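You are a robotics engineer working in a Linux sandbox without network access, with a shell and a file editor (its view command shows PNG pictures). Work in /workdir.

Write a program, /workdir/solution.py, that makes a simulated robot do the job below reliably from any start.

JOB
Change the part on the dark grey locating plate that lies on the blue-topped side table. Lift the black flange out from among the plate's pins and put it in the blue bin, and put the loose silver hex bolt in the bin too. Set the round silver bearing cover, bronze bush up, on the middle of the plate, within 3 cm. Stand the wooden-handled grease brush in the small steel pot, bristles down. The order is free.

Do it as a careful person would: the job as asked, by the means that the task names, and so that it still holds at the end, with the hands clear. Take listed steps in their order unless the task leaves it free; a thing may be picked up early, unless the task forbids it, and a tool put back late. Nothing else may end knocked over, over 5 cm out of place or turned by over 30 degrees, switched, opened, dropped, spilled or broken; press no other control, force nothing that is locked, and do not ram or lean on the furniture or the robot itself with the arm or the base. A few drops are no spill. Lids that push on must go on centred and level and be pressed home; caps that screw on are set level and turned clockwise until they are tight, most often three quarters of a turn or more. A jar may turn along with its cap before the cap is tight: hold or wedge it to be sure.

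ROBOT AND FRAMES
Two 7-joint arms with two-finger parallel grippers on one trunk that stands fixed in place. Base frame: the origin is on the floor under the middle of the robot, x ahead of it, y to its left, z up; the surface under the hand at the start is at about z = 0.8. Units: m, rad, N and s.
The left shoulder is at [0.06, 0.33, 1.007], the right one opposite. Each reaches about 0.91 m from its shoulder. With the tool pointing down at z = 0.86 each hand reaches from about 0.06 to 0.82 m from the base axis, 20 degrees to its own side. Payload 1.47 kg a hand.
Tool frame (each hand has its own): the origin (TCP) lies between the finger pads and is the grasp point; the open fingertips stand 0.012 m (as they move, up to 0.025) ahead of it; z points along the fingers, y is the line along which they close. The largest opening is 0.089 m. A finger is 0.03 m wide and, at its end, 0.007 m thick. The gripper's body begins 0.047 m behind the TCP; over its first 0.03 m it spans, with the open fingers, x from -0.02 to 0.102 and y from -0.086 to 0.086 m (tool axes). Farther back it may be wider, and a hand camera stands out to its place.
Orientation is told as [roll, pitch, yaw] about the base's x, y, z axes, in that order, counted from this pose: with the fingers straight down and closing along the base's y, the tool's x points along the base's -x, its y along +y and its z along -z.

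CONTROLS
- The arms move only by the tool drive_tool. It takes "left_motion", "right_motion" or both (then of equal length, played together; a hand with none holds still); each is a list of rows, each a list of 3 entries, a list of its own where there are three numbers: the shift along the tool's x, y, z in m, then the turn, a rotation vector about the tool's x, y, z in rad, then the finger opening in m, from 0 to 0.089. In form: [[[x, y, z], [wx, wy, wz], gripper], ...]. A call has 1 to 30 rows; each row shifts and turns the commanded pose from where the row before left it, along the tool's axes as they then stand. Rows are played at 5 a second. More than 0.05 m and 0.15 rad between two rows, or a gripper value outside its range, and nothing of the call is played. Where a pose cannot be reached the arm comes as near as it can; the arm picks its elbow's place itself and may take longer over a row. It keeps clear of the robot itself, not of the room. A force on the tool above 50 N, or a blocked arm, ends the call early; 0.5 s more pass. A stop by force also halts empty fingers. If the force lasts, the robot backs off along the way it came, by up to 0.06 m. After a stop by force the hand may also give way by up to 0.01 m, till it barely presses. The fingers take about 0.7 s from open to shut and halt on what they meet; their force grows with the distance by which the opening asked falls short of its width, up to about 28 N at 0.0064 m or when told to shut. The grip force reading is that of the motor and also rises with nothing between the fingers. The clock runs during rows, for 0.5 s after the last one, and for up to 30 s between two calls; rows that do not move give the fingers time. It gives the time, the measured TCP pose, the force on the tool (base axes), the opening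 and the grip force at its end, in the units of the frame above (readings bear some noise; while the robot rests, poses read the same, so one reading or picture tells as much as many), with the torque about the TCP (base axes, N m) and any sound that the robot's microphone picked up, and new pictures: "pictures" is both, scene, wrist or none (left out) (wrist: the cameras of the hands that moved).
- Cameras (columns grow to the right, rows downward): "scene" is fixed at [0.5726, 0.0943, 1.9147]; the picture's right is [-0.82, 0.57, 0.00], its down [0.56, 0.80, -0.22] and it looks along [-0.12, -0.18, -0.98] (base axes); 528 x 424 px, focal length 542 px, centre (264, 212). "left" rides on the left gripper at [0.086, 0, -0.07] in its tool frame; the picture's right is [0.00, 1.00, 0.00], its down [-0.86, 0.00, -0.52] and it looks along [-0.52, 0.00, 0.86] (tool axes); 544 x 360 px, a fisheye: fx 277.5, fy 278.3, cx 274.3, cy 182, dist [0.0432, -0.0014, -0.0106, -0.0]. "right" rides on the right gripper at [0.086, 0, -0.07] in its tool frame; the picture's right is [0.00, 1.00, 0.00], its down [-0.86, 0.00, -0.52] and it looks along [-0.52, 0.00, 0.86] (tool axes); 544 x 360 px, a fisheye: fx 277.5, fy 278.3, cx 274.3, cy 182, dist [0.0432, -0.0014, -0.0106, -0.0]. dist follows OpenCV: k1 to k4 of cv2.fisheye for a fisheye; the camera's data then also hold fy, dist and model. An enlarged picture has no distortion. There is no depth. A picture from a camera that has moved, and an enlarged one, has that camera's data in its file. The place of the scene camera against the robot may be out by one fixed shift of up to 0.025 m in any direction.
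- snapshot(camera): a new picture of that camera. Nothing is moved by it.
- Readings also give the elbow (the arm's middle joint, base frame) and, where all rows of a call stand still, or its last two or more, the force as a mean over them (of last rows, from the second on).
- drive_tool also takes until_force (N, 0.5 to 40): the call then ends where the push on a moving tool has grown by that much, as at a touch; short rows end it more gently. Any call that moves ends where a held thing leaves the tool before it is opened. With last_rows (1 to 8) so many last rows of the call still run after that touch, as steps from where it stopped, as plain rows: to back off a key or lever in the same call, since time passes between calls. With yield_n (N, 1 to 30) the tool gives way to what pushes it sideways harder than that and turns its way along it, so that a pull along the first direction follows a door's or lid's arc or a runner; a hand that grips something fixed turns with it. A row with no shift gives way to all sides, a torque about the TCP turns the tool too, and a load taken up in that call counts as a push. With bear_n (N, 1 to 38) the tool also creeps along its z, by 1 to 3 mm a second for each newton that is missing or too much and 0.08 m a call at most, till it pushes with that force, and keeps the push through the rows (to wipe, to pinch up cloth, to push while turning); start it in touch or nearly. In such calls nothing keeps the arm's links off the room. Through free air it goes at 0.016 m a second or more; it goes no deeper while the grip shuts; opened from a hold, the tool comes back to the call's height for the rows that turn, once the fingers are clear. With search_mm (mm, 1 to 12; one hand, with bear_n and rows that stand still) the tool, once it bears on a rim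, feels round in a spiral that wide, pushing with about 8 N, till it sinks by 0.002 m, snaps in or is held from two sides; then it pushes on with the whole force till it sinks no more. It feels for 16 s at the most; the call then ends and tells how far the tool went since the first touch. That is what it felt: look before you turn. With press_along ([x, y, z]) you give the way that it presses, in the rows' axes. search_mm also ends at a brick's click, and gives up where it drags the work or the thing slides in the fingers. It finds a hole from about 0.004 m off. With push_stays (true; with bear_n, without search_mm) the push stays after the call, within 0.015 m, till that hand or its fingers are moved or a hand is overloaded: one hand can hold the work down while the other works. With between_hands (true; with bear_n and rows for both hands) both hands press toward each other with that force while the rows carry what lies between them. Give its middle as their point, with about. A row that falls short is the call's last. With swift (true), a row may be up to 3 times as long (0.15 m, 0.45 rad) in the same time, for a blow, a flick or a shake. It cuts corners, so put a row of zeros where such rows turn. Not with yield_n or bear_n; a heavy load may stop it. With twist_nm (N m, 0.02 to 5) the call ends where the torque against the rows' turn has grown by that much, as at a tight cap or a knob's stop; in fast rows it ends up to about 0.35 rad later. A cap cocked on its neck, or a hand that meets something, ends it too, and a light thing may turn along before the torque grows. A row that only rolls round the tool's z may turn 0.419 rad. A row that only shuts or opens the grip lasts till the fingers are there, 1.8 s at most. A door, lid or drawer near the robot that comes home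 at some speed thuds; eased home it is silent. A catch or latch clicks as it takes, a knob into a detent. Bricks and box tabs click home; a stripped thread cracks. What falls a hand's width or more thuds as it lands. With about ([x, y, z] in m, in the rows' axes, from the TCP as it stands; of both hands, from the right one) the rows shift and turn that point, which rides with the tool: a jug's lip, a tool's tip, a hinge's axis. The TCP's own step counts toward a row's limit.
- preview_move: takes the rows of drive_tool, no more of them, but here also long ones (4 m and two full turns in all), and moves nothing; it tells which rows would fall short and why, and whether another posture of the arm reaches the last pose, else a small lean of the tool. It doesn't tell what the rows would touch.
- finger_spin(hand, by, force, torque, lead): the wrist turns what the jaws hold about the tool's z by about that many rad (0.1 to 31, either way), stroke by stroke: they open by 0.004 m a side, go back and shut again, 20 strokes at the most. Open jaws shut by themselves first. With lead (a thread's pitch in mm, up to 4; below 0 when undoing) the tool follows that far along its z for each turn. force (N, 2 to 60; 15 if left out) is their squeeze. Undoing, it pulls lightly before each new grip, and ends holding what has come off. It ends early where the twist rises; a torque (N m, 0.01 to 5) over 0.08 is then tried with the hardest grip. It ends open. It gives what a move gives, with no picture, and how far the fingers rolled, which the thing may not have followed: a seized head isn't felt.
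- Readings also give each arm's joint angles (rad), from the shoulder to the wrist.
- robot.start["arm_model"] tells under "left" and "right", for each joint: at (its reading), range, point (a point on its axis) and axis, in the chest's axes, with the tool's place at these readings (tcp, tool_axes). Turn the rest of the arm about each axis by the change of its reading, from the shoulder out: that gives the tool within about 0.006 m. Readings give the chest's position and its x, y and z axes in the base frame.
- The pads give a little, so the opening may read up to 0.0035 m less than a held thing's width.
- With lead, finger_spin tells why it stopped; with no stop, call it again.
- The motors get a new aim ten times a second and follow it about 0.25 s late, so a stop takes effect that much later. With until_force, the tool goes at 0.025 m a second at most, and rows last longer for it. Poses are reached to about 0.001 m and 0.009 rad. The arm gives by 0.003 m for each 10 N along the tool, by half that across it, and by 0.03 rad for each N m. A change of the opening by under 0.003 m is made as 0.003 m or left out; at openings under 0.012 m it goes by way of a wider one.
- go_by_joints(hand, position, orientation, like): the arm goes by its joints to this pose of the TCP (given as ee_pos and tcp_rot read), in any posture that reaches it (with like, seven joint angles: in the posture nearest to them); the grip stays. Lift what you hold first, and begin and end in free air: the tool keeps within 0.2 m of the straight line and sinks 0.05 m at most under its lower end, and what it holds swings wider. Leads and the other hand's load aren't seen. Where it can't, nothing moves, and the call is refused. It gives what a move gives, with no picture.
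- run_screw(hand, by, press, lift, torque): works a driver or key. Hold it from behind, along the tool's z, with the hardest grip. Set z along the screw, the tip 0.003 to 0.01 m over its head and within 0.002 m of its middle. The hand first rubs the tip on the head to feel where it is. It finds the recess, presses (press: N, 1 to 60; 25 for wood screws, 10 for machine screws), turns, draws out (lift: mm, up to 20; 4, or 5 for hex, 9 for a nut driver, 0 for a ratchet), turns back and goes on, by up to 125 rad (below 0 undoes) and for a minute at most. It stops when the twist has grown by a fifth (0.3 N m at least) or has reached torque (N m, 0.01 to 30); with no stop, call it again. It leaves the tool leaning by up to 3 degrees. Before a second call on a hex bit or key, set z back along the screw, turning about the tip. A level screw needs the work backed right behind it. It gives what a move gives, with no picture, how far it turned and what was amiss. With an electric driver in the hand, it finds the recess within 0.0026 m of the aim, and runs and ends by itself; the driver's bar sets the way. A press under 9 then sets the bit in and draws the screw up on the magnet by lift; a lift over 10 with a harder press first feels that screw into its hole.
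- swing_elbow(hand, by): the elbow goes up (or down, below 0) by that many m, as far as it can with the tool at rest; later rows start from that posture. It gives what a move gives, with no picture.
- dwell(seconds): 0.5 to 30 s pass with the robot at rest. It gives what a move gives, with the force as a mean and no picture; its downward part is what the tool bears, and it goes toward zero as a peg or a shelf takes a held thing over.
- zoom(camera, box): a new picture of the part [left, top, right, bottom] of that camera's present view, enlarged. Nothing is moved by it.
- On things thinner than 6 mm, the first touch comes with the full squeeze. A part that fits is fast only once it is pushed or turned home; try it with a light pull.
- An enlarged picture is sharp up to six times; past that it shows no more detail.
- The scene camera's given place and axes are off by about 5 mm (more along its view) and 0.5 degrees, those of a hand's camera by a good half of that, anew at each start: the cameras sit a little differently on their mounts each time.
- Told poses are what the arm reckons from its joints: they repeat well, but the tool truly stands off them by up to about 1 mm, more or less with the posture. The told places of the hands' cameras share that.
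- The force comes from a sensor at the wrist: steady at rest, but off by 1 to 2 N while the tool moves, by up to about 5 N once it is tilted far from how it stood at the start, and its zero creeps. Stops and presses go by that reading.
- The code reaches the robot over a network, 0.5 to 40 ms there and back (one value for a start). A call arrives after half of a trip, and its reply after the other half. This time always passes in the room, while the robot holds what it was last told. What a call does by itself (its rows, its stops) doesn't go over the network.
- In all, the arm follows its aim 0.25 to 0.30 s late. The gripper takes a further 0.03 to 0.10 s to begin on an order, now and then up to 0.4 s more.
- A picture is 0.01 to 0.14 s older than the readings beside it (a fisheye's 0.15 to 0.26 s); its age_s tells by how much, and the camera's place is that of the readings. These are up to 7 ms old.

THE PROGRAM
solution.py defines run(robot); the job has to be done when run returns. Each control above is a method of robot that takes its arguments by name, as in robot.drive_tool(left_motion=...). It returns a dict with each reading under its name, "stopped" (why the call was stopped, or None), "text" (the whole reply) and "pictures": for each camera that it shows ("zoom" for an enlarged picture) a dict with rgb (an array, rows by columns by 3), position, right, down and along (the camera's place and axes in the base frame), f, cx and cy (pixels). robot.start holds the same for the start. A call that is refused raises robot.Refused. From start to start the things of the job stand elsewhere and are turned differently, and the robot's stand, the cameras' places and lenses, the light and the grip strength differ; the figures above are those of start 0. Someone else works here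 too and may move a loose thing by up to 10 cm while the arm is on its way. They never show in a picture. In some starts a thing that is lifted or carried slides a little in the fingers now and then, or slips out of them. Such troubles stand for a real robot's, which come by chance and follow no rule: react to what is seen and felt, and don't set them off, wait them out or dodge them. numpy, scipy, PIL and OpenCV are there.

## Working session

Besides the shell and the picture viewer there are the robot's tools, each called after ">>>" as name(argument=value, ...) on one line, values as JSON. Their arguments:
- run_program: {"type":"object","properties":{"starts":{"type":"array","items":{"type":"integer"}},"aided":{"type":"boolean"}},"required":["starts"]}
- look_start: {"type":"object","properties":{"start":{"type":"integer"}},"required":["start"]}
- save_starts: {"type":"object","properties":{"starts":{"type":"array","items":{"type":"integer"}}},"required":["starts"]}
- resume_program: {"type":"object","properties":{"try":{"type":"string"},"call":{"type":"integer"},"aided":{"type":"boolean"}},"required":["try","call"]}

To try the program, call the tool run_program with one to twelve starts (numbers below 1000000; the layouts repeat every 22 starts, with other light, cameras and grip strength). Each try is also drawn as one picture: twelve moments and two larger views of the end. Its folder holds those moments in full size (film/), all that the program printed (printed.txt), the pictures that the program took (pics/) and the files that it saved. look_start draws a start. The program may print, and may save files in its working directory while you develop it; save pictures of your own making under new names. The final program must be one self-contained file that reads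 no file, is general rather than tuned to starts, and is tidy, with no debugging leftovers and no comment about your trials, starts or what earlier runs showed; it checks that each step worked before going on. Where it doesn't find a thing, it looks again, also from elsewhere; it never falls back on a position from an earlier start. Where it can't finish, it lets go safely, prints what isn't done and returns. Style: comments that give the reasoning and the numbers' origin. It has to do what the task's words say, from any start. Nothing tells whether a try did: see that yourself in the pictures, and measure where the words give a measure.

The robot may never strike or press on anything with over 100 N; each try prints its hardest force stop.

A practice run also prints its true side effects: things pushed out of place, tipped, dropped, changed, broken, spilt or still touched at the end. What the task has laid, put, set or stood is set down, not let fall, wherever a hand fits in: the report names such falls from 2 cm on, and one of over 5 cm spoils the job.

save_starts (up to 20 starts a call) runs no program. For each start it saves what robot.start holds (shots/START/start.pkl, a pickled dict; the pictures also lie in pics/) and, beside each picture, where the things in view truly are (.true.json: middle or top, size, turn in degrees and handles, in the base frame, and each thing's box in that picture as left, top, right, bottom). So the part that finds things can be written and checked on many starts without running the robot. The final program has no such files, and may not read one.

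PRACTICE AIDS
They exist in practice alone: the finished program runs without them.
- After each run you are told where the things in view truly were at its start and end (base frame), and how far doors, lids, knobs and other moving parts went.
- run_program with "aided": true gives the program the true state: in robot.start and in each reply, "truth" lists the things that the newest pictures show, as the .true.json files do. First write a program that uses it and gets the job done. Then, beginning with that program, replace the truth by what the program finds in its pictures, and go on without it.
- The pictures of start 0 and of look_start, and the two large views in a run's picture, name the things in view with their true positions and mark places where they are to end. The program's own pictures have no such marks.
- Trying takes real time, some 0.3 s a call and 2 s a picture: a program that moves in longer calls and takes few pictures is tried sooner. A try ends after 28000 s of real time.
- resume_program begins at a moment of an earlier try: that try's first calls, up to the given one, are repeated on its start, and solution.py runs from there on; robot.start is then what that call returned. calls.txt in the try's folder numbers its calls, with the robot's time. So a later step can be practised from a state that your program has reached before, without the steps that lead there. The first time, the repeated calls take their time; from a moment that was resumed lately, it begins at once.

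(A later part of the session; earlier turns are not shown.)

```bash
cd /workdir && ls && cat build.sh && wc -l src/*.py && cat src/a_shapes.py
```

```text
build.sh
dev
pics
runs
shots
solution.py
src
start0
view
#!/bin/bash
cd /workdir/src; cat a_shapes.py b_vision.py c_plan.py d_arms.py e_world.py f_job.py $1 > ../solution.py; python -c "import ast;ast.parse(open('/workdir/solution.py').read())"; wc -l ../solution.py
  207 src/a_shapes.py
  361 src/b_vision.py
  194 src/c_plan.py
  120 src/d_arms.py
  116 src/e_aided.py
  149 src/e_world.py
  306 src/f_job.py
   56 src/z_spy.py
 1509 total
"""Change the part on the locating plate and tidy away the bolt and the brush.

Each thing is known by its shape only; where it is comes from the pictures.
Each transfer runs: find, plan grip and set-down together, look again from close
by, grip, check, carry, look again, lower until it touches, let go, check.
Units are m, rad and N, in the robot's base frame unless a comment says otherwise.
"""
from collections import namedtuple
from functools import lru_cache

import cv2
import numpy as np
from scipy.spatial import cKDTree
from scipy.spatial.transform import Rotation, Slerp

# ---------------------------------------------------------------------------
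# Shapes. Sizes were measured on close pictures of the parts and of the gripper.
# ---------------------------------------------------------------------------

UP = np.array([0.0, 0.0, 1.0])
TABLE_Z = 0.8                       # from the task
OPEN = 0.089                        # the gripper's largest opening

# Round things as outlines of (radius, height), standing the way they are to end.
PROFILE = {
    'flange': [(0.0125, 0), (0.056, 0), (0.056, 0.012), (0.024, 0.012), (0.024, 0.055),
               (0.02, 0.065), (0.0125, 0.065)],
    'cover': [(0.0155, 0), (0.042, 0), (0.042, 0.008), (0.026, 0.008), (0.026, 0.03),
              (0.0155, 0.03), (0.0155, 0.044), (0.0105, 0.044)],
    'pot': [(0, 0), (0.0245, 0), (0.0255, 0.08), (0.0228, 0.08)],
    'brush': [(0, 0), (0.0108, 0), (0.012, 0.025), (0.011, 0.045), (0.0087, 0.155),
              (0.005, 0.165), (0, 0.165)],
    'bolt': [(0, 0), (0.009, 0), (0.009, 0.008), (0.005, 0.008), (0.005, 0.048), (0, 0.048)],
}
LYING = {'brush': 0.012, 'bolt': 0.008}     # these lie on their side, with the axis this high
LEVER = {'plate': 0.165, 'bin': 0.12, 'brush': 0.08, 'bolt': 0.024}        # half lengths of the oblong things
PLATE_HALF, PLATE_TOP = (0.125, 0.165), 0.014
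PINS = [(0.055, -0.092), (-0.08, 0.054), (0.055, 0.074)]        # from the plate's middle
PIN_PROFILE = [(0.025, 0.014), (0.025, 0.034), (0.011, 0.05), (0.01, 0.078), (0.004, 0.092), (0, 0.092)]
# The bin's x runs from its low front wall to its back wall, which has a ledge inside.
# Over the front wall the side walls turn inward by as much as that ledge.
BIN_HALF, BIN_FOOT = (0.1175, 0.0735), (0.114, 0.07)
BIN_TOP, BIN_LIP, BIN_FLOOR, BIN_WALL, BIN_LEDGE = 0.125, 0.063, 0.003, 0.003, 0.011


class Frame(namedtuple('Frame', 'p R')):
    """A place and the axes there (the columns of R)."""

    def apply(self, points):
        return np.asarray(points) @ self.R.T + self.p

    def inverse(self):
        return Frame(-self.R.T @ self.p, self.R.T)

    def __matmul__(self, other):
        return Frame(self.apply(other.p), self.R @ other.R)

    @property
    def axis(self):
        return self.R[:, 2]


class Pose(namedtuple('Pose', 'p heading tilt')):
    """A tool pose with the fingers closing along a level line.

    heading is the compass direction of the camera's side of the tool; a positive tilt
    swings the fingers from straight down toward it, which raises the camera.
    """

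    @property
    def frame(self):
        return Frame(self.p, turn('z', self.heading) @ turn('y', -self.tilt) @ np.diag([1.0, -1.0, -1.0]))

    def at_height(self, z):
        return self._replace(p=np.array([self.p[0], self.p[1], z]))

    def raised(self, by):
        return self._replace(p=self.p + by * UP)


STILL = Frame(np.zeros(3), np.eye(3))


def turn(axis, angle):
    return Rotation.from_euler(axis, angle).as_matrix()


def wrap(angle):
    return (angle + np.pi) % (2 * np.pi) - np.pi


def unit(v):
    return v / (np.linalg.norm(v, axis=-1, keepdims=True) + 1e-12)


def bearing(v):
    return np.arctan2(v[..., 1], v[..., 0])


def level(angle):
    """The level unit vector at this bearing."""
    return np.stack([np.cos(angle), np.sin(angle), np.zeros_like(angle)], -1)


def apart(a, b):
    """The distance between two places as seen from above."""
    return float(np.hypot(a[0] - b[0], a[1] - b[1]))


def spaced(a, b, step):
    """Points from a to b, at most step apart."""
    return np.linspace(a, b, int(np.ceil(np.linalg.norm(np.subtract(b, a)) / step)) + 1)


def revolve(profile, step):
    """Points on the surface of a round thing."""
    rings = [r * level(np.linspace(0, 2 * np.pi, int(2 * np.pi * r / step) + 2)) + z * UP
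             for a, b in zip(profile, profile[1:]) for r, z in spaced(a, b, step)]
    return np.vstack(rings)


def block(low, high, step):
    """Points on the faces of a box."""
    grid = np.stack(np.meshgrid(*[spaced(a, b, step) for a, b in zip(low, high)]), -1).reshape(-1, 3)
    return grid[(np.isclose(grid, low) | np.isclose(grid, high)).any(1)]


@lru_cache(None)
def solid_parts(name, step):
    """A thing's surface as point sets, each about convex, without the faces that others stand on."""
    if name == 'plate':
        return [revolve(PIN_PROFILE, step) + [x, y, 0] for x, y in PINS]
    if name == 'bin':
        x, y = BIN_HALF
        return [block((-x, y - BIN_WALL, 0), (x, y, BIN_TOP), step),
                block((-x, -y, 0), (x, BIN_WALL - y, BIN_TOP), step),
                block((x - BIN_LEDGE, -y, 0), (x, y, BIN_TOP), step),
                block((-x, -y, 0), (2 * BIN_WALL - x, y, BIN_LIP), step),
                block((-x, y - BIN_LEDGE, 0), (BIN_WALL - x, y, BIN_TOP), step),
                block((-x, -y, 0), (BIN_WALL - x, BIN_LEDGE - y, BIN_TOP), step)]
    profile = PROFILE[name]
    return [revolve(pair, step) for pair in zip(profile, profile[1:])]


def middle(name, thing):
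    return thing.apply([0, 0, PROFILE[name][-1][1] / 2]) if name in PROFILE else thing.p


def yaw_of(name, thing):
    """Which way a thing points; 0 for one that is round from above."""
    return bearing(thing.axis) if name in LYING else 0.0 if name in PROFILE else bearing(thing.R[:, 0])


def shifted_by(name, before, after):
    """How far a thing's outer parts have moved."""
    return (apart(middle(name, before), middle(name, after))
            + LEVER.get(name, 0) * abs(wrap(yaw_of(name, after) - yaw_of(name, before))))


def ground_at(things, places):
    """The height of what one would stand on at these places: table, plate or the bin's floor."""
    places = np.asarray(places)[..., :2]
    ground = np.full(places.shape[:-1], TABLE_Z)
    for name, half, z in (('plate', PLATE_HALF, PLATE_TOP), ('bin', BIN_HALF, BIN_FLOOR)):
        if name in things:
            over = (np.abs((places - things[name].p[:2]) @ things[name].R[:2, :2]) < half).all(-1)
            ground = np.where(over, TABLE_Z + z, ground)
    return ground


def supports(name, things):
    """Plate and bin stand on the table; the others may also rest on or in those two."""
    return things if name in PROFILE else {}


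def by_opening(opening, values):
    """The finger linkage was measured at these four openings."""
    return float(np.interp(opening, [0.02, 0.045, 0.06, OPEN], values))


def finger_reach(opening):
    """How far the fingertips stand ahead of the TCP."""
    return by_opening(opening, [0.025, 0.0235, 0.021, 0.012])


@lru_cache(100)
def hand_parts(opening, step):
    """The gripper's surface in the tool frame, as convex point sets."""
    parts = [block((-0.022, -0.051, -0.08), (0.03, 0.051, -0.047), step),           # palm, thickening backward
             block((-0.03, -0.05, -0.11), (0.034, 0.05, -0.08), step),
             block((-0.038, -0.047, -0.15), (0.038, 0.047, -0.11), step),
             revolve([(0.04, -0.27), (0.04, -0.15)], step),                         # wrist
             block((-0.057, -0.016, -0.119), (-0.03, 0.016, -0.083), step),         # box on the back
             block([-0.013] * 3, [0.013] * 3, step) @ turn('y', -0.54).T + [0.091, 0, -0.083],   # camera
             spaced((0.035, 0, -0.12), (0.08, 0, -0.09), step)]                     # its stalk
    tip, half = finger_reach(opening), opening / 2
    # The outer link runs from the finger's root out to a knuckle and back into the palm.
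    knuckle = (0, by_opening(opening, [0.061, 0.072, 0.0775, 0.086]),
               by_opening(opening, [-0.044, -0.051, -0.056, -0.069]))
    link = np.vstack([spaced((0, half + 0.016, tip - 0.042), knuckle, step),
                      spaced(knuckle, (0, 0.05, knuckle[2] - 0.022), step), [(0, half, tip - 0.05)]])
    finger = [block((-0.015, half, tip - 0.05), (0.015, half + 0.007, tip), step),
              block((-0.012, half, tip - 0.05), (0.012, half + 0.014, tip - 0.011), step),
              np.vstack([link + [x, 0, 0] for x in spaced(-0.007, 0.007, step)])]
    return parts + finger + [part * [1, -1, 1] for part in finger]
```

```bash
cd /workdir && cat src/b_vision.py
```

```text
# ---------------------------------------------------------------------------
# Seeing. Each thing has marks: places on or beside it where a picture should show an edge
# or a colour. Its pose is the one whose marks, projected into the picture, fit best.
# ---------------------------------------------------------------------------

BLUE, GREY, WARM, DARK, EDGE = range(5)     # kinds of mark
WORK_MIDDLE, WORK_REACH = np.array([0.6, 0, TABLE_Z]), 0.45     # the square ahead that the arms can work in
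DIRECTIONS = 8                              # edges are told apart by direction in this many steps

Marks = namedtuple('Marks', 'points tangents kinds weights')
# fit is about 0.1 by chance and 1 for a perfect match; seen is the share of the marks in view.
Match = namedtuple('Match', 'frame fit seen')


def ramp(x, zero, one):
    return np.clip((x - zero) / (one - zero), 0, 1)


def log_colours(picture, floor=8):
    """In logarithms, light and colour cast are mere offsets. The floor calms the grain in the dark."""
    return np.log(cv2.GaussianBlur(picture['rgb'].astype(np.float32), (0, 0), 0.7) + floor)


def table_colour(picture):
    """The table top's colour as this camera renders it: the commonest pale blue in the picture."""
    logs = log_colours(picture).reshape(-1, 3)
    blueness = logs[:, 2] - logs[:, 0]
    # Floor, plate and arms are grey and make up over a third of the picture; the top is about 0.2 bluer.
    lit = logs[:, 1] > np.log(60)
    guess = np.percentile(blueness[lit], 20) + 0.22
    for spread in (0.12, 0.08, 0.06):
        pale_blue = lit & (np.abs(blueness - guess) < spread)
        guess = np.median(blueness[pale_blue])
    return np.median(logs[pale_blue], axis=0)


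class View:
    """A picture, with a map for each kind of mark that tells from 0 to 255 how well a pixel suits it."""

    def __init__(self, picture, table, robot_parts=(), error=STILL):
        self.picture = picture
        axes = np.array([picture[key] for key in ('right', 'down', 'along')]).T
        self.camera = Frame(np.array(picture['position']), axes) @ error
        logs = log_colours(picture) - table
        # Against the table top the bin is 0.2 to 0.8 bluer; steel is 0.2 less blue, wood and bronze 0.55 or more.
        blueness = logs[..., 2] - logs[..., 0]
        warm = ramp(blueness, -0.36, -0.48)
        colours = [ramp(blueness, 0.1, 0.25), ramp(blueness, -0.06, -0.15) - warm, warm, ramp(logs[..., 1], -0.2, -0.9)]
        self.maps = [(255 * m).astype(np.uint8) for m in colours + self._edges()]
        self.covered = np.pad(np.zeros(np.subtract(blueness.shape, 4), np.uint8), 2, constant_values=1)
        self.cover(robot_parts)

    def cover(self, parts):
        """Mark what these convex parts hide."""
        self.softened = {}
        for part in parts:
            ahead = part[(part - self.camera.p) @ self.camera.axis > 0.005]
            if len(ahead):
                outline = cv2.convexHull(self.project(ahead).astype(np.int32))
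                cv2.fillConvexPoly(self.covered, outline, 1)
                cv2.polylines(self.covered, [outline], True, 1, 5)

    def _edges(self):
        logs = log_colours(self.picture, 25)
        dx, dy = cv2.Sobel(logs, -1, 1, 0), cv2.Sobel(logs, -1, 0, 1)
        # With doubled angles an edge counts alike whichever of its sides is the brighter one.
        doubled, power = ((dy - 1j * dx) ** 2).sum(2), (dx ** 2 + dy ** 2).sum(2) + 1e-9
        strength = np.sqrt(power)
        # Any edge well above the grain comes near 1 along its crest.
        crest = strength / (cv2.dilate(strength, np.ones((5, 5))) + 3 * np.median(strength))
        return [crest * np.clip((doubled * np.complex64(np.exp(-2j * np.pi * k / DIRECTIONS))).real / power, 0, 1) ** 2
                for k in range(DIRECTIONS)]

    def project(self, points):
        lens = self.picture
        x, y, z = np.moveaxis((points - self.camera.p) @ self.camera.R, -1, 0)
        if lens.get('model') == 'fisheye':
            aside = np.hypot(x, y) + 1e-9
            angle = np.minimum(np.arctan2(aside, z), 1.5)
            scale = angle * np.polyval([*lens['dist'][::-1], 1], angle ** 2) / aside
        else:
            scale = 1 / np.maximum(z, 1e-3)
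        return np.stack([lens['cx'] + lens['f'] * scale * x, lens['cy'] + lens.get('fy', lens['f']) * scale * y], -1)

    def soften(self, slack, place):
        """The maps, widened so that a mark near this place still scores when it is off by slack."""
        n = int(round(min(12, slack * self.picture['f'] / np.linalg.norm(place - self.camera.p))))
        if n not in self.softened:
            disc = cv2.getStructuringElement(cv2.MORPH_ELLIPSE, (2 * n + 1, 2 * n + 1))
            maps = np.array([cv2.GaussianBlur(cv2.dilate(m, disc) if kind >= EDGE else m, (0, 0), 0.4 + 0.5 * n)
                             for kind, m in enumerate(self.maps)])
            # What the robot hides, or lies outside the picture, speaks neither for nor against a pose.
            maps[:EDGE, self.covered > 0], maps[EDGE:, self.covered > 0] = 128, 50
            self.softened[n] = maps
        return self.softened[n]

    def _pixels(self, places):
        rows, columns = self.covered.shape
        return np.clip(places[..., 1], 0, rows - 1).astype(int), np.clip(places[..., 0], 0, columns - 1).astype(int)

    def shows(self, points):
        return self.covered[self._pixels(self.project(points))] == 0

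    def read(self, maps, points, tangents, kinds):
        places = self.project(points)
        direction = np.round(bearing(self.project(points + 1e-4 * tangents) - places) * DIRECTIONS / np.pi).astype(int)
        return maps[(kinds + (kinds == EDGE) * (direction % DIRECTIONS), *self._pixels(places))] / np.float32(255)


def ring(radius, z, x=0.0, y=0.0):
    angles = np.linspace(0, 2 * np.pi, 32, endpoint=False)
    return radius * level(angles) + [x, y, z], level(angles + np.pi / 2)


def lines(*paths, step=0.005):
    """Points and tangents along paths of straight pieces."""
    pieces = [spaced(a, b, step) for path in paths for a, b in zip(path, path[1:])]
    return np.vstack([(p[1:] + p[:-1]) / 2 for p in pieces]), np.vstack([unit(p[1:] - p[:-1]) for p in pieces])


def rectangle(half, grow, z):
    x, y = np.add(half, grow)
    return lines([(x, y, z), (-x, y, z), (-x, -y, z), (x, -y, z), (x, y, z)], step=0.015)


def flanks(profile, eye, angle=np.pi / 2):
    """Two lines along a round thing, this far round from the side that faces the eye."""
    return lines(*[[r * level(bearing(eye) + side) + z * UP for r, z in profile] for side in (angle, -angle)])


def mark_groups(name, eye):
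    """(kind, weight, points and tangents) in the thing's frame. Each colour also has marks of
    opposite weight where it must not be, so that a plain surface scores nothing."""
    if name == 'plate':
        pins = [group for x, y in PINS for group in (
            (DARK, 1, ring(0.016, 0.0445, x, y)), (DARK, -1, ring(0.036, 0.034, x, y)), (EDGE, 0.5, ring(0.025, 0.034, x, y)))]
        return pins + [(EDGE, 4, rectangle(PLATE_HALF, 0, PLATE_TOP)),
                       (GREY, 2, rectangle(PLATE_HALF, -0.01, PLATE_TOP)), (GREY, -2, rectangle(PLATE_HALF, 0.012, 0.007))]
    if name == 'bin':
        (x, y), top, lip = BIN_HALF, BIN_TOP, BIN_LIP

        def rim(x, y, top, lip):
            return lines([(-x, y, lip), (-x, y, top), (x, y, top), (x, -y, top), (-x, -y, top), (-x, -y, lip), (-x, y, lip)], step=0.01)

        return [(EDGE, 5, rim(x, y, top, lip)), (EDGE, 2, rectangle(BIN_FOOT, 0, 0)), (EDGE, 1, rectangle(BIN_FOOT, -0.002, BIN_FLOOR)),
                (EDGE, 1, lines([(x - BIN_LEDGE, side * (y - BIN_LEDGE), top - BIN_LEDGE) for side in (1, -1)])),
                (BLUE, 3, rim(x - 0.003, y - 0.003, top, lip)), (BLUE, 1, rectangle(BIN_FOOT, -0.015, BIN_FLOOR)),
                (BLUE, -3, rim(x + 0.008, y + 0.008, top, lip)), (BLUE, -3, rectangle(BIN_FOOT, 0.012, 0))]
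    if name == 'flange':
        return [(EDGE, 2, ring(0.0125, 0.065)), (EDGE, 2, ring(0.02, 0.065)), (EDGE, 3, ring(0.056, 0.012)),
                (DARK, 2, ring(0.008, 0.065)), (DARK, -2, ring(0.016, 0.065)), (WARM, -3, ring(0.014, 0.065))]
    if name == 'cover':
        return [(EDGE, 3, ring(0.042, 0.008)), (EDGE, 1.5, ring(0.0155, 0.044)), (EDGE, 1.5, ring(0.0105, 0.044)),
                (WARM, 3, ring(0.013, 0.044)), (WARM, -3, ring(0.034, 0.008))]
    if name == 'pot':
        # Its outside mirrors the table, which leaves the rim and the grey inside to go by.
        return [(EDGE, 3, ring(0.0255, 0.08)), (EDGE, 3, ring(0.0228, 0.08)), (EDGE, 1, flanks(PROFILE[name][1:3], eye)),
                (GREY, 2, ring(0.019, 0.08)), (GREY, -2, ring(0.032, 0.08))]
    if name == 'brush':
        profile = PROFILE[name]
        return [(EDGE, 3, flanks(profile[1:-1], eye)), *[(EDGE, 1, ring(r, z)) for r, z in profile[1:4]],
                (WARM, 1.5, flanks(profile[1:3], eye, 0.4)), (WARM, -1.5, flanks(profile[2:4], eye, 0.4)),    # steel ferrule
                (WARM, 3, flanks(profile[3:6], eye, 0.4)), (WARM, -3, flanks([(0, -0.008), (0.018, 0), (0.015, 0.165), (0, 0.173)], eye))]
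    # The bolt lies with its x up. Only its top looks grey; its sides mirror the ground.
    head = [(0.008, y, z) for y, z in ((-0.0046, 0.008), (-0.0046, 0), (0.0046, 0), (0.0046, 0.008))]
    shank = [(0.003, y, z) for y, z in ((-0.004, 0.01), (-0.004, 0.048), (0.004, 0.048), (0.004, 0.01))]
    around = [(0.005, y, z) for y, z in ((0.009, 0.012), (0.009, 0.054), (-0.009, 0.054), (-0.009, 0.012))]
    behind = [(0.005, y, z) for y, z in ((0.013, 0.008), (0.008, -0.007), (-0.008, -0.007), (-0.013, 0.008))]
    return [(EDGE, 2, lines(head, step=0.002)), (EDGE, 3, lines(shank, step=0.003)),
            (GREY, 1.5, lines([(0.008, -0.004, 0.004), (0.008, 0.004, 0.004)], step=0.001)),
            (GREY, 3, lines([(0.005, 0, 0.01), (0.005, 0, 0.047)], step=0.002)),
            (GREY, -3, lines(around, step=0.003)), (GREY, -2, lines(behind, step=0.003))]


def inside(name, points, grow):
    """Which points, in the thing's frame, lie within it once it is grown by that much."""
    x, y, z = np.moveaxis(points, -1, 0)

    def within(profile, radius):
        radii, heights = np.array(profile).T
        widest = np.maximum if grow > 0 else np.minimum
        return radius < widest(*[np.interp(z + dz, heights, radii, -1, -1) for dz in (grow, -grow)]) + grow

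    if name in PROFILE:
        return within(PROFILE[name], np.hypot(x, y))
    half = PLATE_HALF if name == 'plate' else BIN_HALF
    out = np.maximum(np.abs(x) - half[0], np.abs(y) - half[1])
    if name == 'plate':
        nearest_pin = np.min([np.hypot(x - px, y - py) for px, py in PINS], axis=0)
        return (out < grow) & (z < PLATE_TOP - 0.001) | within(PIN_PROFILE, nearest_pin)
    out = out + (BIN_HALF[0] - BIN_FOOT[0]) * (1 - z / BIN_TOP)
    top = np.where((x < 0) & (np.abs(y) < half[1] - BIN_LEDGE - grow), BIN_LIP, BIN_TOP)
    return (out < grow) & (out > -BIN_WALL - abs(grow)) & (z < top + grow)


def in_the_way(name, points, eye, grow, stretch=(0.003, 0.25)):
    """Whether the thing lies on this stretch of the line from each point to the eye, all in its frame."""
    steps = np.arange(*stretch, 0.003)[:, None, None]
    return inside(name, points + steps * unit(eye - points), grow).any(0)


def hidden_by(others, points, eye):
    hidden = np.zeros(len(points), bool)
    for name, frame in others.items():
        hidden |= in_the_way(name, frame.inverse().apply(points), frame.inverse().apply(eye), 0.003)
    return hidden


def gather(groups):
    return Marks(*map(np.concatenate, zip(*[
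        (points, tangents, np.full(len(points), kind), np.full(len(points), weight / len(points)))
        for kind, weight, (points, tangents) in groups])))


def marks_of(name, eye):
    """The marks that the thing itself leaves in sight of the eye, weighted so that a perfect match scores 1."""
    marks = gather(mark_groups(name, eye))
    # A mark beside the thing is also of no use with the thing behind it.
    backed = ~inside(name, marks.points, 0.002) & (marks.weights < 0) & in_the_way(name, marks.points, eye, 0.001, (-0.15, 0))
    keep = ~in_the_way(name, marks.points, eye, -0.0007) & ~backed
    marks = Marks(*[field[keep] for field in marks])
    return marks._replace(weights=marks.weights / max(marks.weights.clip(0).sum(), 1e-9))


def resting(name, place, yaw, things):
    """The thing as it stands or lies at this place on the table, on the plate or in the bin."""
    place = np.array([place[0], place[1], ground_at(things, place)])
    if name in LYING:
        return Frame(place + LYING[name] * UP - PROFILE[name][-1][1] / 2 * level(yaw), turn('z', yaw + np.pi) @ turn('y', -np.pi / 2))
    return Frame(place, turn('z', yaw))


def sweep(view, name, centre, reach, others):
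    """The likeliest resting poses on a grid round the centre, by the marks that show from above."""
    step, turns = {'plate': (0.008, 72), 'bin': (0.006, 72), 'brush': (0.004, 72), 'bolt': (0.002, 36)}.get(name, (0.002, 1))
    model = resting(name, (0, 0), 0.0, {})
    marks = marks_of(name, model.inverse().apply([0, 0, 100]))
    points, tangents = model.apply(marks.points) - TABLE_Z * UP, marks.tangents @ model.R.T
    n, pad = int(reach / step), int(np.hypot(*points[:, :2].T).max() / step) + 1
    grid = np.moveaxis(np.mgrid[-n - pad:n + pad + 1, -n - pad:n + pad + 1], 0, -1) * step + centre[:2]
    grid = np.dstack([grid, ground_at(supports(name, others), grid)])
    maps = view.soften(0.8 * step, grid[n + pad, n + pad])

    # With the picture redrawn from above at a mark's height, moving the thing is a mere shift.
    @lru_cache(None)
    def from_above(height, kind, direction):
        return view.read(maps, grid + height * step * UP, level(direction * np.pi / DIRECTIONS), kind)

    best, best_yaw = np.full((2 * n + 1,) * 2, -1, np.float32), np.zeros((2 * n + 1,) * 2)
    for yaw in np.linspace(0, 2 * np.pi, turns, endpoint=False):
        cells = np.round(points @ turn('z', yaw).T / step).astype(int) + [pad, pad, 0]
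        directions = np.round((bearing(tangents) + yaw) * DIRECTIONS / np.pi) % DIRECTIONS * (marks.kinds == EDGE)
        score = sum(np.float32(weight) * from_above(height, kind, direction)[i:i + 2 * n + 1, j:j + 2 * n + 1]
                    for (i, j, height), kind, direction, weight in zip(cells, marks.kinds, directions, marks.weights))
        best_yaw[score > best] = yaw
        best = np.maximum(best, score)
    peaks = np.argwhere(best == cv2.dilate(best, np.ones((9, 9))))
    peaks = peaks[np.argsort(-best[tuple(peaks.T)])[:150]]
    places = grid[tuple((peaks + pad).T)]
    clear = ~hidden_by(others, places + points[:, 2].max() * UP, view.camera.p)
    return [(place, best_yaw[i, j]) for place, (i, j) in zip(places[clear], peaks[clear])]


def align(view, marks, pivot, shifts, turns):
    """The small motion that makes the marks fit best, and their score then. shifts and turns (about
    the pivot) are vectors that say in which ways, and by about how much, they may be off. Each round
    tries a cloud of motions and draws the next cloud round the best fifth, on ever sharper maps."""
    moves = np.array([[*shift, 0, 0, 0] for shift in shifts] + [[0, 0, 0, *spin] for spin in turns])

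    def scores(amounts, slack):
        twists = amounts @ moves
        spins = Rotation.from_rotvec(-twists[:, 3:]).as_matrix()
        points = (marks.points - pivot) @ spins + pivot + twists[:, None, :3]
        return view.read(view.soften(slack, pivot), points, marks.tangents @ spins, marks.kinds) @ marks.weights

    mean, spread, random = np.zeros(len(moves)), np.eye(len(moves)), np.random.default_rng(0)
    for slack in np.geomspace(np.linalg.norm(shifts[0]) / 2, 0.0003, 4 + len(moves)):
        amounts = random.multivariate_normal(mean, spread, 40 * len(moves))
        # A slight pull toward the first guess settles what the picture leaves open.
        order = np.argsort(0.002 * (amounts ** 2).sum(1) - scores(amounts, slack))
        best = amounts[order[:len(order) // 5]]
        mean, spread = best.mean(0), (best - mean).T @ (best - mean) / len(best) + 0.05 * spread
    twist = mean @ moves
    spin = Rotation.from_rotvec(twist[3:]).as_matrix()
    return Frame(pivot + twist[:3] - spin @ pivot, spin), float(scores(mean[None], 0.0008)[0])


def refine(view, name, frame, shifts, turns, others):
    """The best match near a pose, by those marks that nothing hides."""
    marks = marks_of(name, frame.inverse().apply(view.camera.p))
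    marks = marks._replace(points=frame.apply(marks.points), tangents=marks.tangents @ frame.R.T)
    clear = ~hidden_by(others, marks.points, view.camera.p) & view.shows(marks.points)
    marks = Marks(*[field[clear] for field in marks])
    seen = marks.weights.clip(0).sum()
    if seen < 0.1:
        return Match(frame, 0.0, seen)
    motion, score = align(view, marks, middle(name, frame), shifts, turns)
    return Match(motion @ frame, score / seen, seen)


def refine_resting(view, name, frame, others, off=0.004):
    """The best match among poses that slide and turn on the ground."""
    return refine(view, name, frame, off * np.eye(3)[:2], [off / LEVER[name] * UP] if name in LEVER else [], others)


def search(view, name, centre, reach, others):
    """The best match within reach of the centre."""
    ends = (0, np.pi) if name in ('bin', 'bolt') else (0,)          # from above, their two ends look much alike
    matches = [refine_resting(view, name, resting(name, place, yaw + end, supports(name, others)), others)
               for place, yaw in sweep(view, name, centre, reach, others)[:5] for end in ends]
    if not matches:
        return Match(None, 0.0, 0.0)
    best = max(matches, key=lambda match: match.fit * np.sqrt(match.seen))
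    return refine_resting(view, name, best.frame, others, 0.002)


def camera_error(view, outline, guess, about):
    """The motion, in the camera's own frame, from its told place to its true one. It is found
    from where an outline shows whose place is known; guess is about where it seems to be moved."""
    motion = guess
    for off in (0.005, 0.002, 0.001):
        marks = gather([(EDGE, 1, (motion.apply(outline[0]), outline[1]))])
        shifts = off * view.camera.R.T * [[1], [1], [2]]            # the task says: more along its view
        motion = align(view, marks, marks.points.mean(0), shifts, [0.005 * about])[0] @ motion
    return view.camera.inverse() @ motion.inverse() @ view.camera


def finger_outline(tool):
    """The edges of the fully open fingers that their camera sees against the room."""
    pad = [(-0.014, 0.0448, -0.023), (-0.014, 0.0448, 0.01), (0.012, 0.0448, 0.01)]
    back = [(0.013, 0.0474, 0.0118), (0.013, 0.0537, 0.0118), (0.013, 0.0547, -0.026)]
    link = [(0.013, 0.063, -0.039), (0.013, 0.0706, -0.047)]
    return lines(*[tool.apply(np.multiply(path, [1, side, 1])) for path in (pad, back, link) for side in (1, -1)], step=0.001)


def edges_of(things, eye):
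    """The edges that these things show to the eye, as points and tangents."""
    points, tangents = [], []
    for name, frame in things.items():
        marks = marks_of(name, frame.inverse().apply(eye))
        points.append(frame.apply(marks.points[marks.kinds == EDGE]))
        tangents.append(marks.tangents[marks.kinds == EDGE] @ frame.R.T)
    return np.vstack(points), np.vstack(tangents)


def table_outline(view):
    """The convex outline of the largest patch of the table's colour at the table's height."""
    grid = np.moveaxis(np.mgrid[0.1:1.2:0.004, -0.6:0.6:0.004], 0, -1)
    points = np.dstack([grid, np.full(grid.shape[:2], TABLE_Z)])
    maps = view.soften(0.002, WORK_MIDDLE)
    blue, grey, warm, dark = [view.read(maps, points, UP, kind) for kind in (BLUE, GREY, WARM, DARK)]
    bare = cv2.morphologyEx(((blue + grey + warm < 0.5) & (dark < 0.4)).astype(np.uint8), cv2.MORPH_OPEN, np.ones((5, 5)))
    _, labels, sizes, _ = cv2.connectedComponentsWithStats(bare)
    return cv2.convexHull(grid[labels == 1 + np.argmax(sizes[1:, cv2.CC_STAT_AREA])].astype(np.float32))


def depth_within(outline, place):
    """How far inside a convex outline a place lies; below 0 outside."""
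    return cv2.pointPolygonTest(outline, (float(place[0]), float(place[1])), True)
```

```bash
cd /workdir && cat src/c_plan.py src/d_arms.py
```

```text
# ---------------------------------------------------------------------------
# Planning: which grips and set-downs are in reach, and how much room each leaves.
# ---------------------------------------------------------------------------

HANDS = ('right', 'left')
# From the arm model: the wrist joint lies 0.247 behind the TCP and 0.076 beside the tool's
# axis; upper arm and forearm together span 0.649, of which a bent elbow may use 0.635.
WRIST_BACK, WRIST_ASIDE, ARM_SPAN = 0.247, 0.076, 0.635
NEAREST_WRIST = 0.23                # closer to the shoulder's column the arm folds onto itself
MOST_SPIN = 2.5                     # the last joint ends at 3.05; the rest is for the elbow's swing
CRUISE_Z = TABLE_Z + BIN_TOP + 0.02         # hand and load cross the table above this
MARGINS = (0.002, 0.004, 0.006, 0.008, 0.01, 0.014, 0.02)
HEADINGS = np.radians(np.arange(-180, 180, 10))

# A family of grips in which the thing sits alike in the hand. width is the thing's width
# between the pads, enter the opening to come in with and leave the one to let go with.
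Grip = namedtuple('Grip', 'tilt places headings liking width enter leave')
Option = namedtuple('Option', 'score room hand pose')


class HeightMap:
    """The top of everything on the table. The hand comes and goes straight up and down,
    so a pose that lies above this map can also be reached without touching anything."""

    CELL, CORNER, SIZE = 0.002, np.array([-0.1, -0.7]), (650, 700)

    def __init__(self, things):
        ground = ground_at(things, np.moveaxis(np.indices(self.SIZE) + 0.5, 0, -1) * self.CELL + self.CORNER).astype(np.float32)
        tops = np.zeros(self.SIZE, np.float32)
        for name, frame in things.items():
            x, y, z = frame.apply(np.vstack(solid_parts(name, 0.0013))).T
            np.maximum.at(tops.ravel(), self._cells(x, y), z.astype(np.float32))
        self.grown = []
        for margin in MARGINS:
            n = round(margin / self.CELL)
            disc = (np.hypot(*np.mgrid[-n:n + 1, -n:n + 1]) <= n + 0.01).astype(np.uint8)
            # Things are meant to touch the ground, so it gets no margin upward.
            self.grown.append(np.maximum(cv2.dilate(ground, disc) - 0.002,
                                         cv2.dilate(tops, disc) + margin).ravel())

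    def _cells(self, x, y):
        i = np.clip(((x - self.CORNER[0]) / self.CELL).astype(int), 0, self.SIZE[0] - 1)
        j = np.clip(((y - self.CORNER[1]) / self.CELL).astype(int), 0, self.SIZE[1] - 1)
        return i * self.SIZE[1] + j

    def room(self, points, tilt, places, headings):
        """The largest margin that these tool points keep in each pose; 0 where they would touch."""
        points = Pose(np.zeros(3), 0.0, tilt).frame.apply(points)
        points = points[points[:, 2] + places[:, 2].min() < self.grown[-1].max()]
        points = points[np.argsort(points[:, 2])]
        underside = np.unique(np.round(points[:, :2] / 0.003), axis=0, return_index=True)[1]
        x, y, z = points[underside].T
        room = np.zeros(len(places))
        for batch in np.array_split(np.arange(len(places)), len(places) // 300 + 1):
            c, s, p = np.cos(headings[batch, None]), np.sin(headings[batch, None]), places[batch]
            cells, heights = self._cells(p[:, :1] + c * x - s * y, p[:, 1:2] + s * x + c * y), p[:, 2:] + z
            for margin, grown in zip(MARGINS, self.grown):
                free = (heights > grown[cells]).all(1)
                batch, cells, heights = batch[free], cells[free], heights[free]
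                room[batch] = margin
        return room


def strain(shoulder, tilt, places, headings):
    """About 0 for an easy pose, 1 at the edge of what the arm can do, infinite beyond."""
    along = np.sin(tilt) * level(headings) - np.cos(tilt) * UP
    back = places - WRIST_BACK * along - shoulder
    out = level(bearing(back))
    aside = unit(out - (out * along).sum(-1, keepdims=True) * along)
    span = np.linalg.norm(back - WRIST_ASIDE * aside + (CRUISE_Z - TABLE_Z) * UP, axis=-1)      # longest on the way in
    worst = np.maximum.reduce([(np.abs(wrap(headings - bearing(back))) / MOST_SPIN) ** 3,
                               1 + (span - ARM_SPAN) / 0.04,
                               1 + (NEAREST_WRIST - np.hypot(back[:, 0], back[:, 1])) / 0.08,
                               1 + (np.abs(back[:, 1] + shoulder[1]) - WORK_REACH) / 0.04])
    return np.where(worst <= 1, worst, np.inf)


def rank(shoulders, heights, points, tilt, places, headings, liking):
    """The usable poses as options, best first. Scores count in metres of room."""
    strains = {hand: strain(shoulder, tilt, places, headings) for hand, shoulder in shoulders.items()}
    usable = np.flatnonzero(np.isfinite(np.min(list(strains.values()), axis=0)))
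    if not len(usable):
        return []
    room = heights.room(points, tilt, places[usable], headings[usable])
    liking = np.broadcast_to(liking, len(places))
    # The square root makes the first millimetres of room count most.
    options = [Option(np.sqrt(r * MARGINS[-1]) + liking[i] - 0.003 * s[i], r, hand, Pose(places[i], headings[i], tilt))
               for hand, s in strains.items() for i, r in zip(usable, room) if r > 0 and np.isfinite(s[i])]
    return sorted(options, key=lambda option: -option.score)


def lowest_fingertip(width, tilt):
    """How far under the TCP the lower corner of a 0.03 wide finger lies."""
    return finger_reach(width) * np.cos(tilt) + 0.015 * abs(np.sin(tilt))


def low_grip(spot, ground, heading, tilt, liking, width, enter, leave):
    """A grip on something that lies, with the fingertips 1.5 mm over the ground."""
    # Tilted fingers reach down with one corner only, so that corner goes toward the spot.
    corner = finger_reach(width) * np.sin(tilt) - 0.015 * np.cos(tilt) * np.clip(tilt / 0.7, -1, 1)
    place = spot - corner * level(heading)
    place[2] = ground + 0.0015 + lowest_fingertip(width, tilt)
    return Grip(tilt, place[None], np.array([heading]), liking, width, enter, leave)


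def grips(name, thing, things):
    """The ways to take hold of a thing."""
    ground, along = float(ground_at(things, middle(name, thing))), bearing(thing.axis)
    if name == 'flange':
        # The pads take the hub's upper 25 mm. That, and the TCP standing 6 mm past the hub's axis,
        # keeps palm and camera off the bin's walls; there the knuckles can spare 3.5 mm a side to open.
        places = thing.p + 0.054 * UP + 0.006 * level(HEADINGS)
        enter = 0.058 if ground == TABLE_Z + BIN_FLOOR else 0.072
        for tilt in np.radians([8, 14, 20, 27, 34, 42, 50]):
            yield Grip(tilt, places, HEADINGS, -0.004 * tilt, 0.048, enter, 0.055)
    elif name == 'cover':
        # By the boss, with the fingertips 3 mm over the disc; the bush slides, so it is left alone.
        for tilt in np.radians([10, 20, 28, 35, 42]):
            places = np.tile(thing.p + (0.011 + lowest_fingertip(0.052, tilt)) * UP, (len(HEADINGS), 1))
            yield Grip(tilt, places, HEADINGS, -0.004 * tilt, 0.052, 0.076, 0.066)
    elif name == 'brush':
        # Leaning toward the bristles shares the quarter turn that stands the brush up between grip
        # and set-down. 0.11 from the bristles' end, the fingers stay over the 0.08 high pot.
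        for station in (0.11, 0.125):
            for tilt in np.radians([20, 30, 40, 50]):
                liking = -0.2 * (station - 0.11) - 0.005 * abs(tilt - 0.7)
                yield low_grip(thing.apply([0, 0, station]), ground, along + np.pi, tilt, liking, 0.02, 0.042, 0.06)
    else:
        enter = 0.028 if ground == TABLE_Z + BIN_FLOOR else 0.038
        for side in (0, np.pi):
            for tilt in np.radians([-12, 0, 15, 30]):
                yield low_grip(thing.apply([0, 0, 0.029]), ground, along + side, tilt, -0.01 * abs(tilt), 0.01, enter, 0.021)
            # End to end, leaning away, for a bolt that lies close along a wall.
            for tilt in np.radians([-25, -12, 0, 20, 45]):
                yield low_grip(middle(name, thing), ground, along + side + np.pi / 2, tilt,
                               -0.006 - 0.006 * abs(tilt), 0.048, 0.068, 0.058)
            # Askew, for one in a corner: the closing fingers swing it into line with the pads.
            for skew in np.radians([-45, -25, 25, 45]):
                for tilt in np.radians([-20, 0, 30]):
                    yield low_grip(thing.apply([0, 0, 0.029]), ground, along + side + skew, tilt,
                                   -0.006 - 0.008 * abs(skew), 0.01, round(0.026 + 0.034 * abs(skew), 3), 0.021)


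def as_gripped(name, tool, thing):
    """The thing in the tool's frame once the fingers have closed: they centre it and swing it into line."""
    in_hand = tool.inverse() @ thing
    swing = np.eye(3)
    if abs(in_hand.axis[1]) < 0.9:          # else it is held end to end
        swing = Rotation.align_vectors(in_hand.axis * [1, 0, 1], in_hand.axis)[0].as_matrix()
    centre = middle(name, in_hand)
    return Frame(centre * [1, 0, 1] - swing @ centre, swing) @ in_hand


def free_spots(name, things, table):
    """Places on the table to put a thing down between two grips, and the liking for each."""
    grid = np.mgrid[0.3:0.75:0.015, -0.35:0.35:0.015].reshape(2, -1).T
    radius = LEVER.get(name, max(r for r, _ in PROFILE[name]))
    grid = grid[[depth_within(table, p) > radius + 0.02 for p in grid]]
    solids = np.vstack([thing.apply(np.vstack(solid_parts(other, 0.01))) for other, thing in things.items()])
    gap = cKDTree(solids[:, :2]).query(grid)[0]
    flat = ground_at(things, grid[:, None] + (radius + 0.02) * level(HEADINGS)[:, :2]).max(1) == TABLE_Z
    # Open fingers need up to 0.1 around them; both arms reach well near (0.45, 0).
    liking = 0.2 * np.minimum(gap, 0.1) - 0.02 * np.hypot(grid[:, 0] - 0.45, grid[:, 1]) - 0.02
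    best = [i for i in np.argsort(-liking) if flat[i]][:25]
    return np.c_[grid[best], np.full(len(best), TABLE_Z)], liking[best]


def goal_spots(name, things):
    """Where a thing may end, and the liking for each spot."""
    if name == 'cover':
        return things['plate'].apply([[0, 0, PLATE_TOP]]), np.zeros(1)
    if name == 'brush':
        return things['pot'].apply([[0, 0, 0.004]]), np.zeros(1)            # the pot's floor is 4 mm thick
    # The flange goes toward one end, best the back, which leaves the bolt a place on the floor at the other.
    along = [-0.038, -0.03, 0.022, 0.03, 0.038] if name == 'flange' else np.linspace(-0.084, 0.084, 25)
    x, y = [g.ravel() for g in np.meshgrid(along, np.linspace(-1, 1, 5) * (0.006 if name == 'flange' else 0.016))]
    liking = 0.04 * x if name == 'flange' else -0.01 * np.abs(x)
    return things['bin'].apply(np.c_[x, y, np.full(len(x), BIN_FLOOR)]), liking - 0.1 * np.abs(y)


def set_downs(shoulders, heights, name, in_hand, grip, spots, liking):
    """Options for setting the held thing down on one of the spots. liking has a row for each spot."""
    # The bolt, and the brush on the table, are laid down as they lay; all else gets the tilt that stands it upright.
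    into_pot = name == 'brush' and (spots[:, 2] > TABLE_Z).any()
    tilt = grip.tilt if name in LYING and not into_pot else np.arctan2(in_hand.axis[0], -in_hand.axis[2])
    load = in_hand.apply(np.vstack(solid_parts(name, 0.003)))
    tilted = Pose(np.zeros(3), 0.0, tilt).frame
    foot = tilted.apply(middle(name, in_hand))
    foot[2] = tilted.apply(load)[:, 2].min()
    offsets = foot[0] * level(HEADINGS) + foot[1] * level(HEADINGS + np.pi / 2) + foot[2] * UP
    points = hand_parts(grip.leave, 0.004) + ([] if into_pot else [load])
    return rank(shoulders, heights, np.vstack(points), tilt, (spots[:, None] - offsets).reshape(-1, 3),
                np.tile(HEADINGS, len(spots)), np.broadcast_to(liking, (len(spots), len(HEADINGS))).ravel())

# ---------------------------------------------------------------------------
# Moving the arms.
# ---------------------------------------------------------------------------

# Parked arms point this far to their side, where they hide nothing of the table. The hand
# swings out no farther than this from the shoulder, which keeps it off the bench beside the table.
PARK_BEARING, PARK_RADIUS, PARK_Z = 1.15, 0.47, 1.12


class Setback(Exception):
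    """A step did not work out; the job looks around again and makes a new plan."""


class Arms:
    """Turns poses into drive_tool rows and keeps the newest readings."""

    def __init__(self, robot):
        self.robot, self.readings = robot, robot.start
        chest = Frame(np.array(robot.start['chest position']), np.array(robot.start['chest axes']).T)
        self.shoulders = {hand: chest.apply(robot.start['arm_model'][hand]['point'][1]) for hand in HANDS}
        self.opening = {hand: OPEN for hand in HANDS}

    def frame(self, hand):
        axes = turn('xyz', self.readings[hand + '_tcp_rot']) @ np.diag([-1.0, 1.0, -1.0])
        return Frame(np.array(self.readings[hand + '_ee_pos']), axes)

    def pose(self, hand):
        p, axes = self.frame(hand)
        return Pose(p, bearing(axes[:, 1]) + np.pi / 2, np.arctan2(axes[2, 0], -axes[2, 2]))

    def width(self, hand):
        return self.readings[hand + '_width']

    def force(self, hand):
        return np.array(self.readings[hand + '_force'])

    def parts(self, hand):
        """Hand and arm as convex point sets."""
        tool, elbow = self.frame(hand), np.array(self.readings[hand + '_elbow'])
        wrist, ball = tool.apply([0, 0, -WRIST_BACK]), 0.09 * unit(block([-1] * 3, [1] * 3, 1))
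        return ([tool.apply(part) for part in hand_parts(round(self.width(hand), 3), 0.01)]
                + [np.vstack([elbow + ball, end + ball]) for end in (wrist, self.shoulders[hand])])

    def parking(self, hand):
        heading = np.copysign(PARK_BEARING, self.shoulders[hand][1])
        return Pose(self.shoulders[hand] + PARK_RADIUS * level(heading), heading, 0.0).at_height(PARK_Z)

    def is_parked(self, hand):
        return apart(self.pose(hand).p, self.parking(hand).p) < 0.03

    def park(self, hand):
        """Swing aside from a pose that is clear of everything."""
        parking = self.parking(hand)
        if not self.is_parked(hand):
            start = self.pose(hand)
            start = start.at_height(max(start.p[2], PARK_Z - 0.05))
            self.follow(hand, [start] + self.arc(hand, start, parking))
            # With the upper arm upright, joints 1 and 3 can wind up against each other; this unwinds them.
            self.readings = self.robot.go_by_joints(
                hand=hand, position=parking.p.tolist(), orientation=[0, 0, float(wrap(parking.heading + np.pi))],
                like=[-PARK_BEARING, 0, 0, np.pi / 2, 0, np.pi / 2, 0])

    def arc(self, hand, start, end):
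        """Poses that swing the hand round the shoulder, which stays in reach and
        never takes the last joint through the gap in its range."""
        shoulder = self.shoulders[hand]

        def polar(pose):
            to_wrist = bearing(pose.p - WRIST_BACK * pose.frame.axis - shoulder)
            return [apart(pose.p, shoulder), bearing(pose.p - shoulder), to_wrist + wrap(pose.heading - to_wrist), pose.tilt, pose.p[2]]

        poses = []
        for radius, angle, heading, tilt, z in np.linspace(polar(start), polar(end), 8)[1:-1]:
            radius = min(radius, PARK_RADIUS + max(0, 0.35 - angle * np.sign(shoulder[1])))
            poses.append(Pose(shoulder + radius * level(angle), heading, tilt).at_height(z))
        return poses + [end]

    def _rows(self, hand, frames):
        steps = [a.inverse() @ b for a, b in zip(frames, frames[1:])]
        return [[step.p.tolist(), Rotation.from_matrix(step.R).as_rotvec().tolist(), self.opening[hand]]
                for step in steps]

    def can_follow(self, hand, poses):
        rows = self._rows(hand, [self.frame(hand)] + [pose.frame for pose in poses])
        reply = self.robot.preview_move(**{hand + '_motion': rows})
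        return 'would fall short' not in reply['text']

    def follow(self, hand, poses, stride=0.04, **guard):
        """Go through the poses, stride per row at most. Gives the reason if the robot stopped early."""
        frames = [self.frame(hand)] + [pose.frame for pose in poses]
        # A row may turn 0.15 rad; turning slows along with the stride.
        costs = [max(np.linalg.norm(shift) / stride, np.linalg.norm(spin) / min(0.14, 4 * stride), 1e-6)
                 for shift, spin, _ in self._rows(hand, frames)]
        marks = np.r_[0, np.cumsum(costs)]
        # Short rows at both ends start and stop a load gently.
        count = int(np.ceil(marks[-1])) + (2 if marks[-1] > 0.5 else 0)
        ramp = np.minimum(np.minimum(np.arange(1, count + 1), np.arange(count, 0, -1)), 3)
        times = np.minimum(np.r_[0, np.cumsum(ramp)] / ramp.sum() * marks[-1], marks[-1])
        places = np.stack([np.interp(times, marks, c) for c in np.array([f.p for f in frames]).T], -1)
        axes = Slerp(marks, Rotation.from_matrix([f.R for f in frames]))(times).as_matrix()
        # The last row stands still, so that the next picture shows the hand at rest.
        rows = self._rows(hand, [Frame(*pair) for pair in zip(places, axes)] + frames[-1:])
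        for first in range(0, len(rows), 30):
            self.readings = self.robot.drive_tool(**{hand + '_motion': rows[first:first + 30]}, **guard)
            if self.readings['stopped']:
                return self.readings['stopped']
        # Taking up the flange's 12 N bends the arm by 4 mm; more than twice that is a miss.
        miss = self._rows(hand, [self.frame(hand), frames[-1]])[0]
        return 'the pose was not reached' if np.linalg.norm(miss[0]) > 0.009 or np.linalg.norm(miss[1]) > 0.08 else None

    def go(self, hand, poses, **how):
        stopped = self.follow(hand, poses, **how)
        if stopped:
            raise Setback(stopped)

    def set_fingers(self, hand, opening):
        self.opening[hand] = opening
        self.readings = self.robot.drive_tool(**{hand + '_motion': [[[0, 0, 0], [0, 0, 0], opening]] * 3})
```

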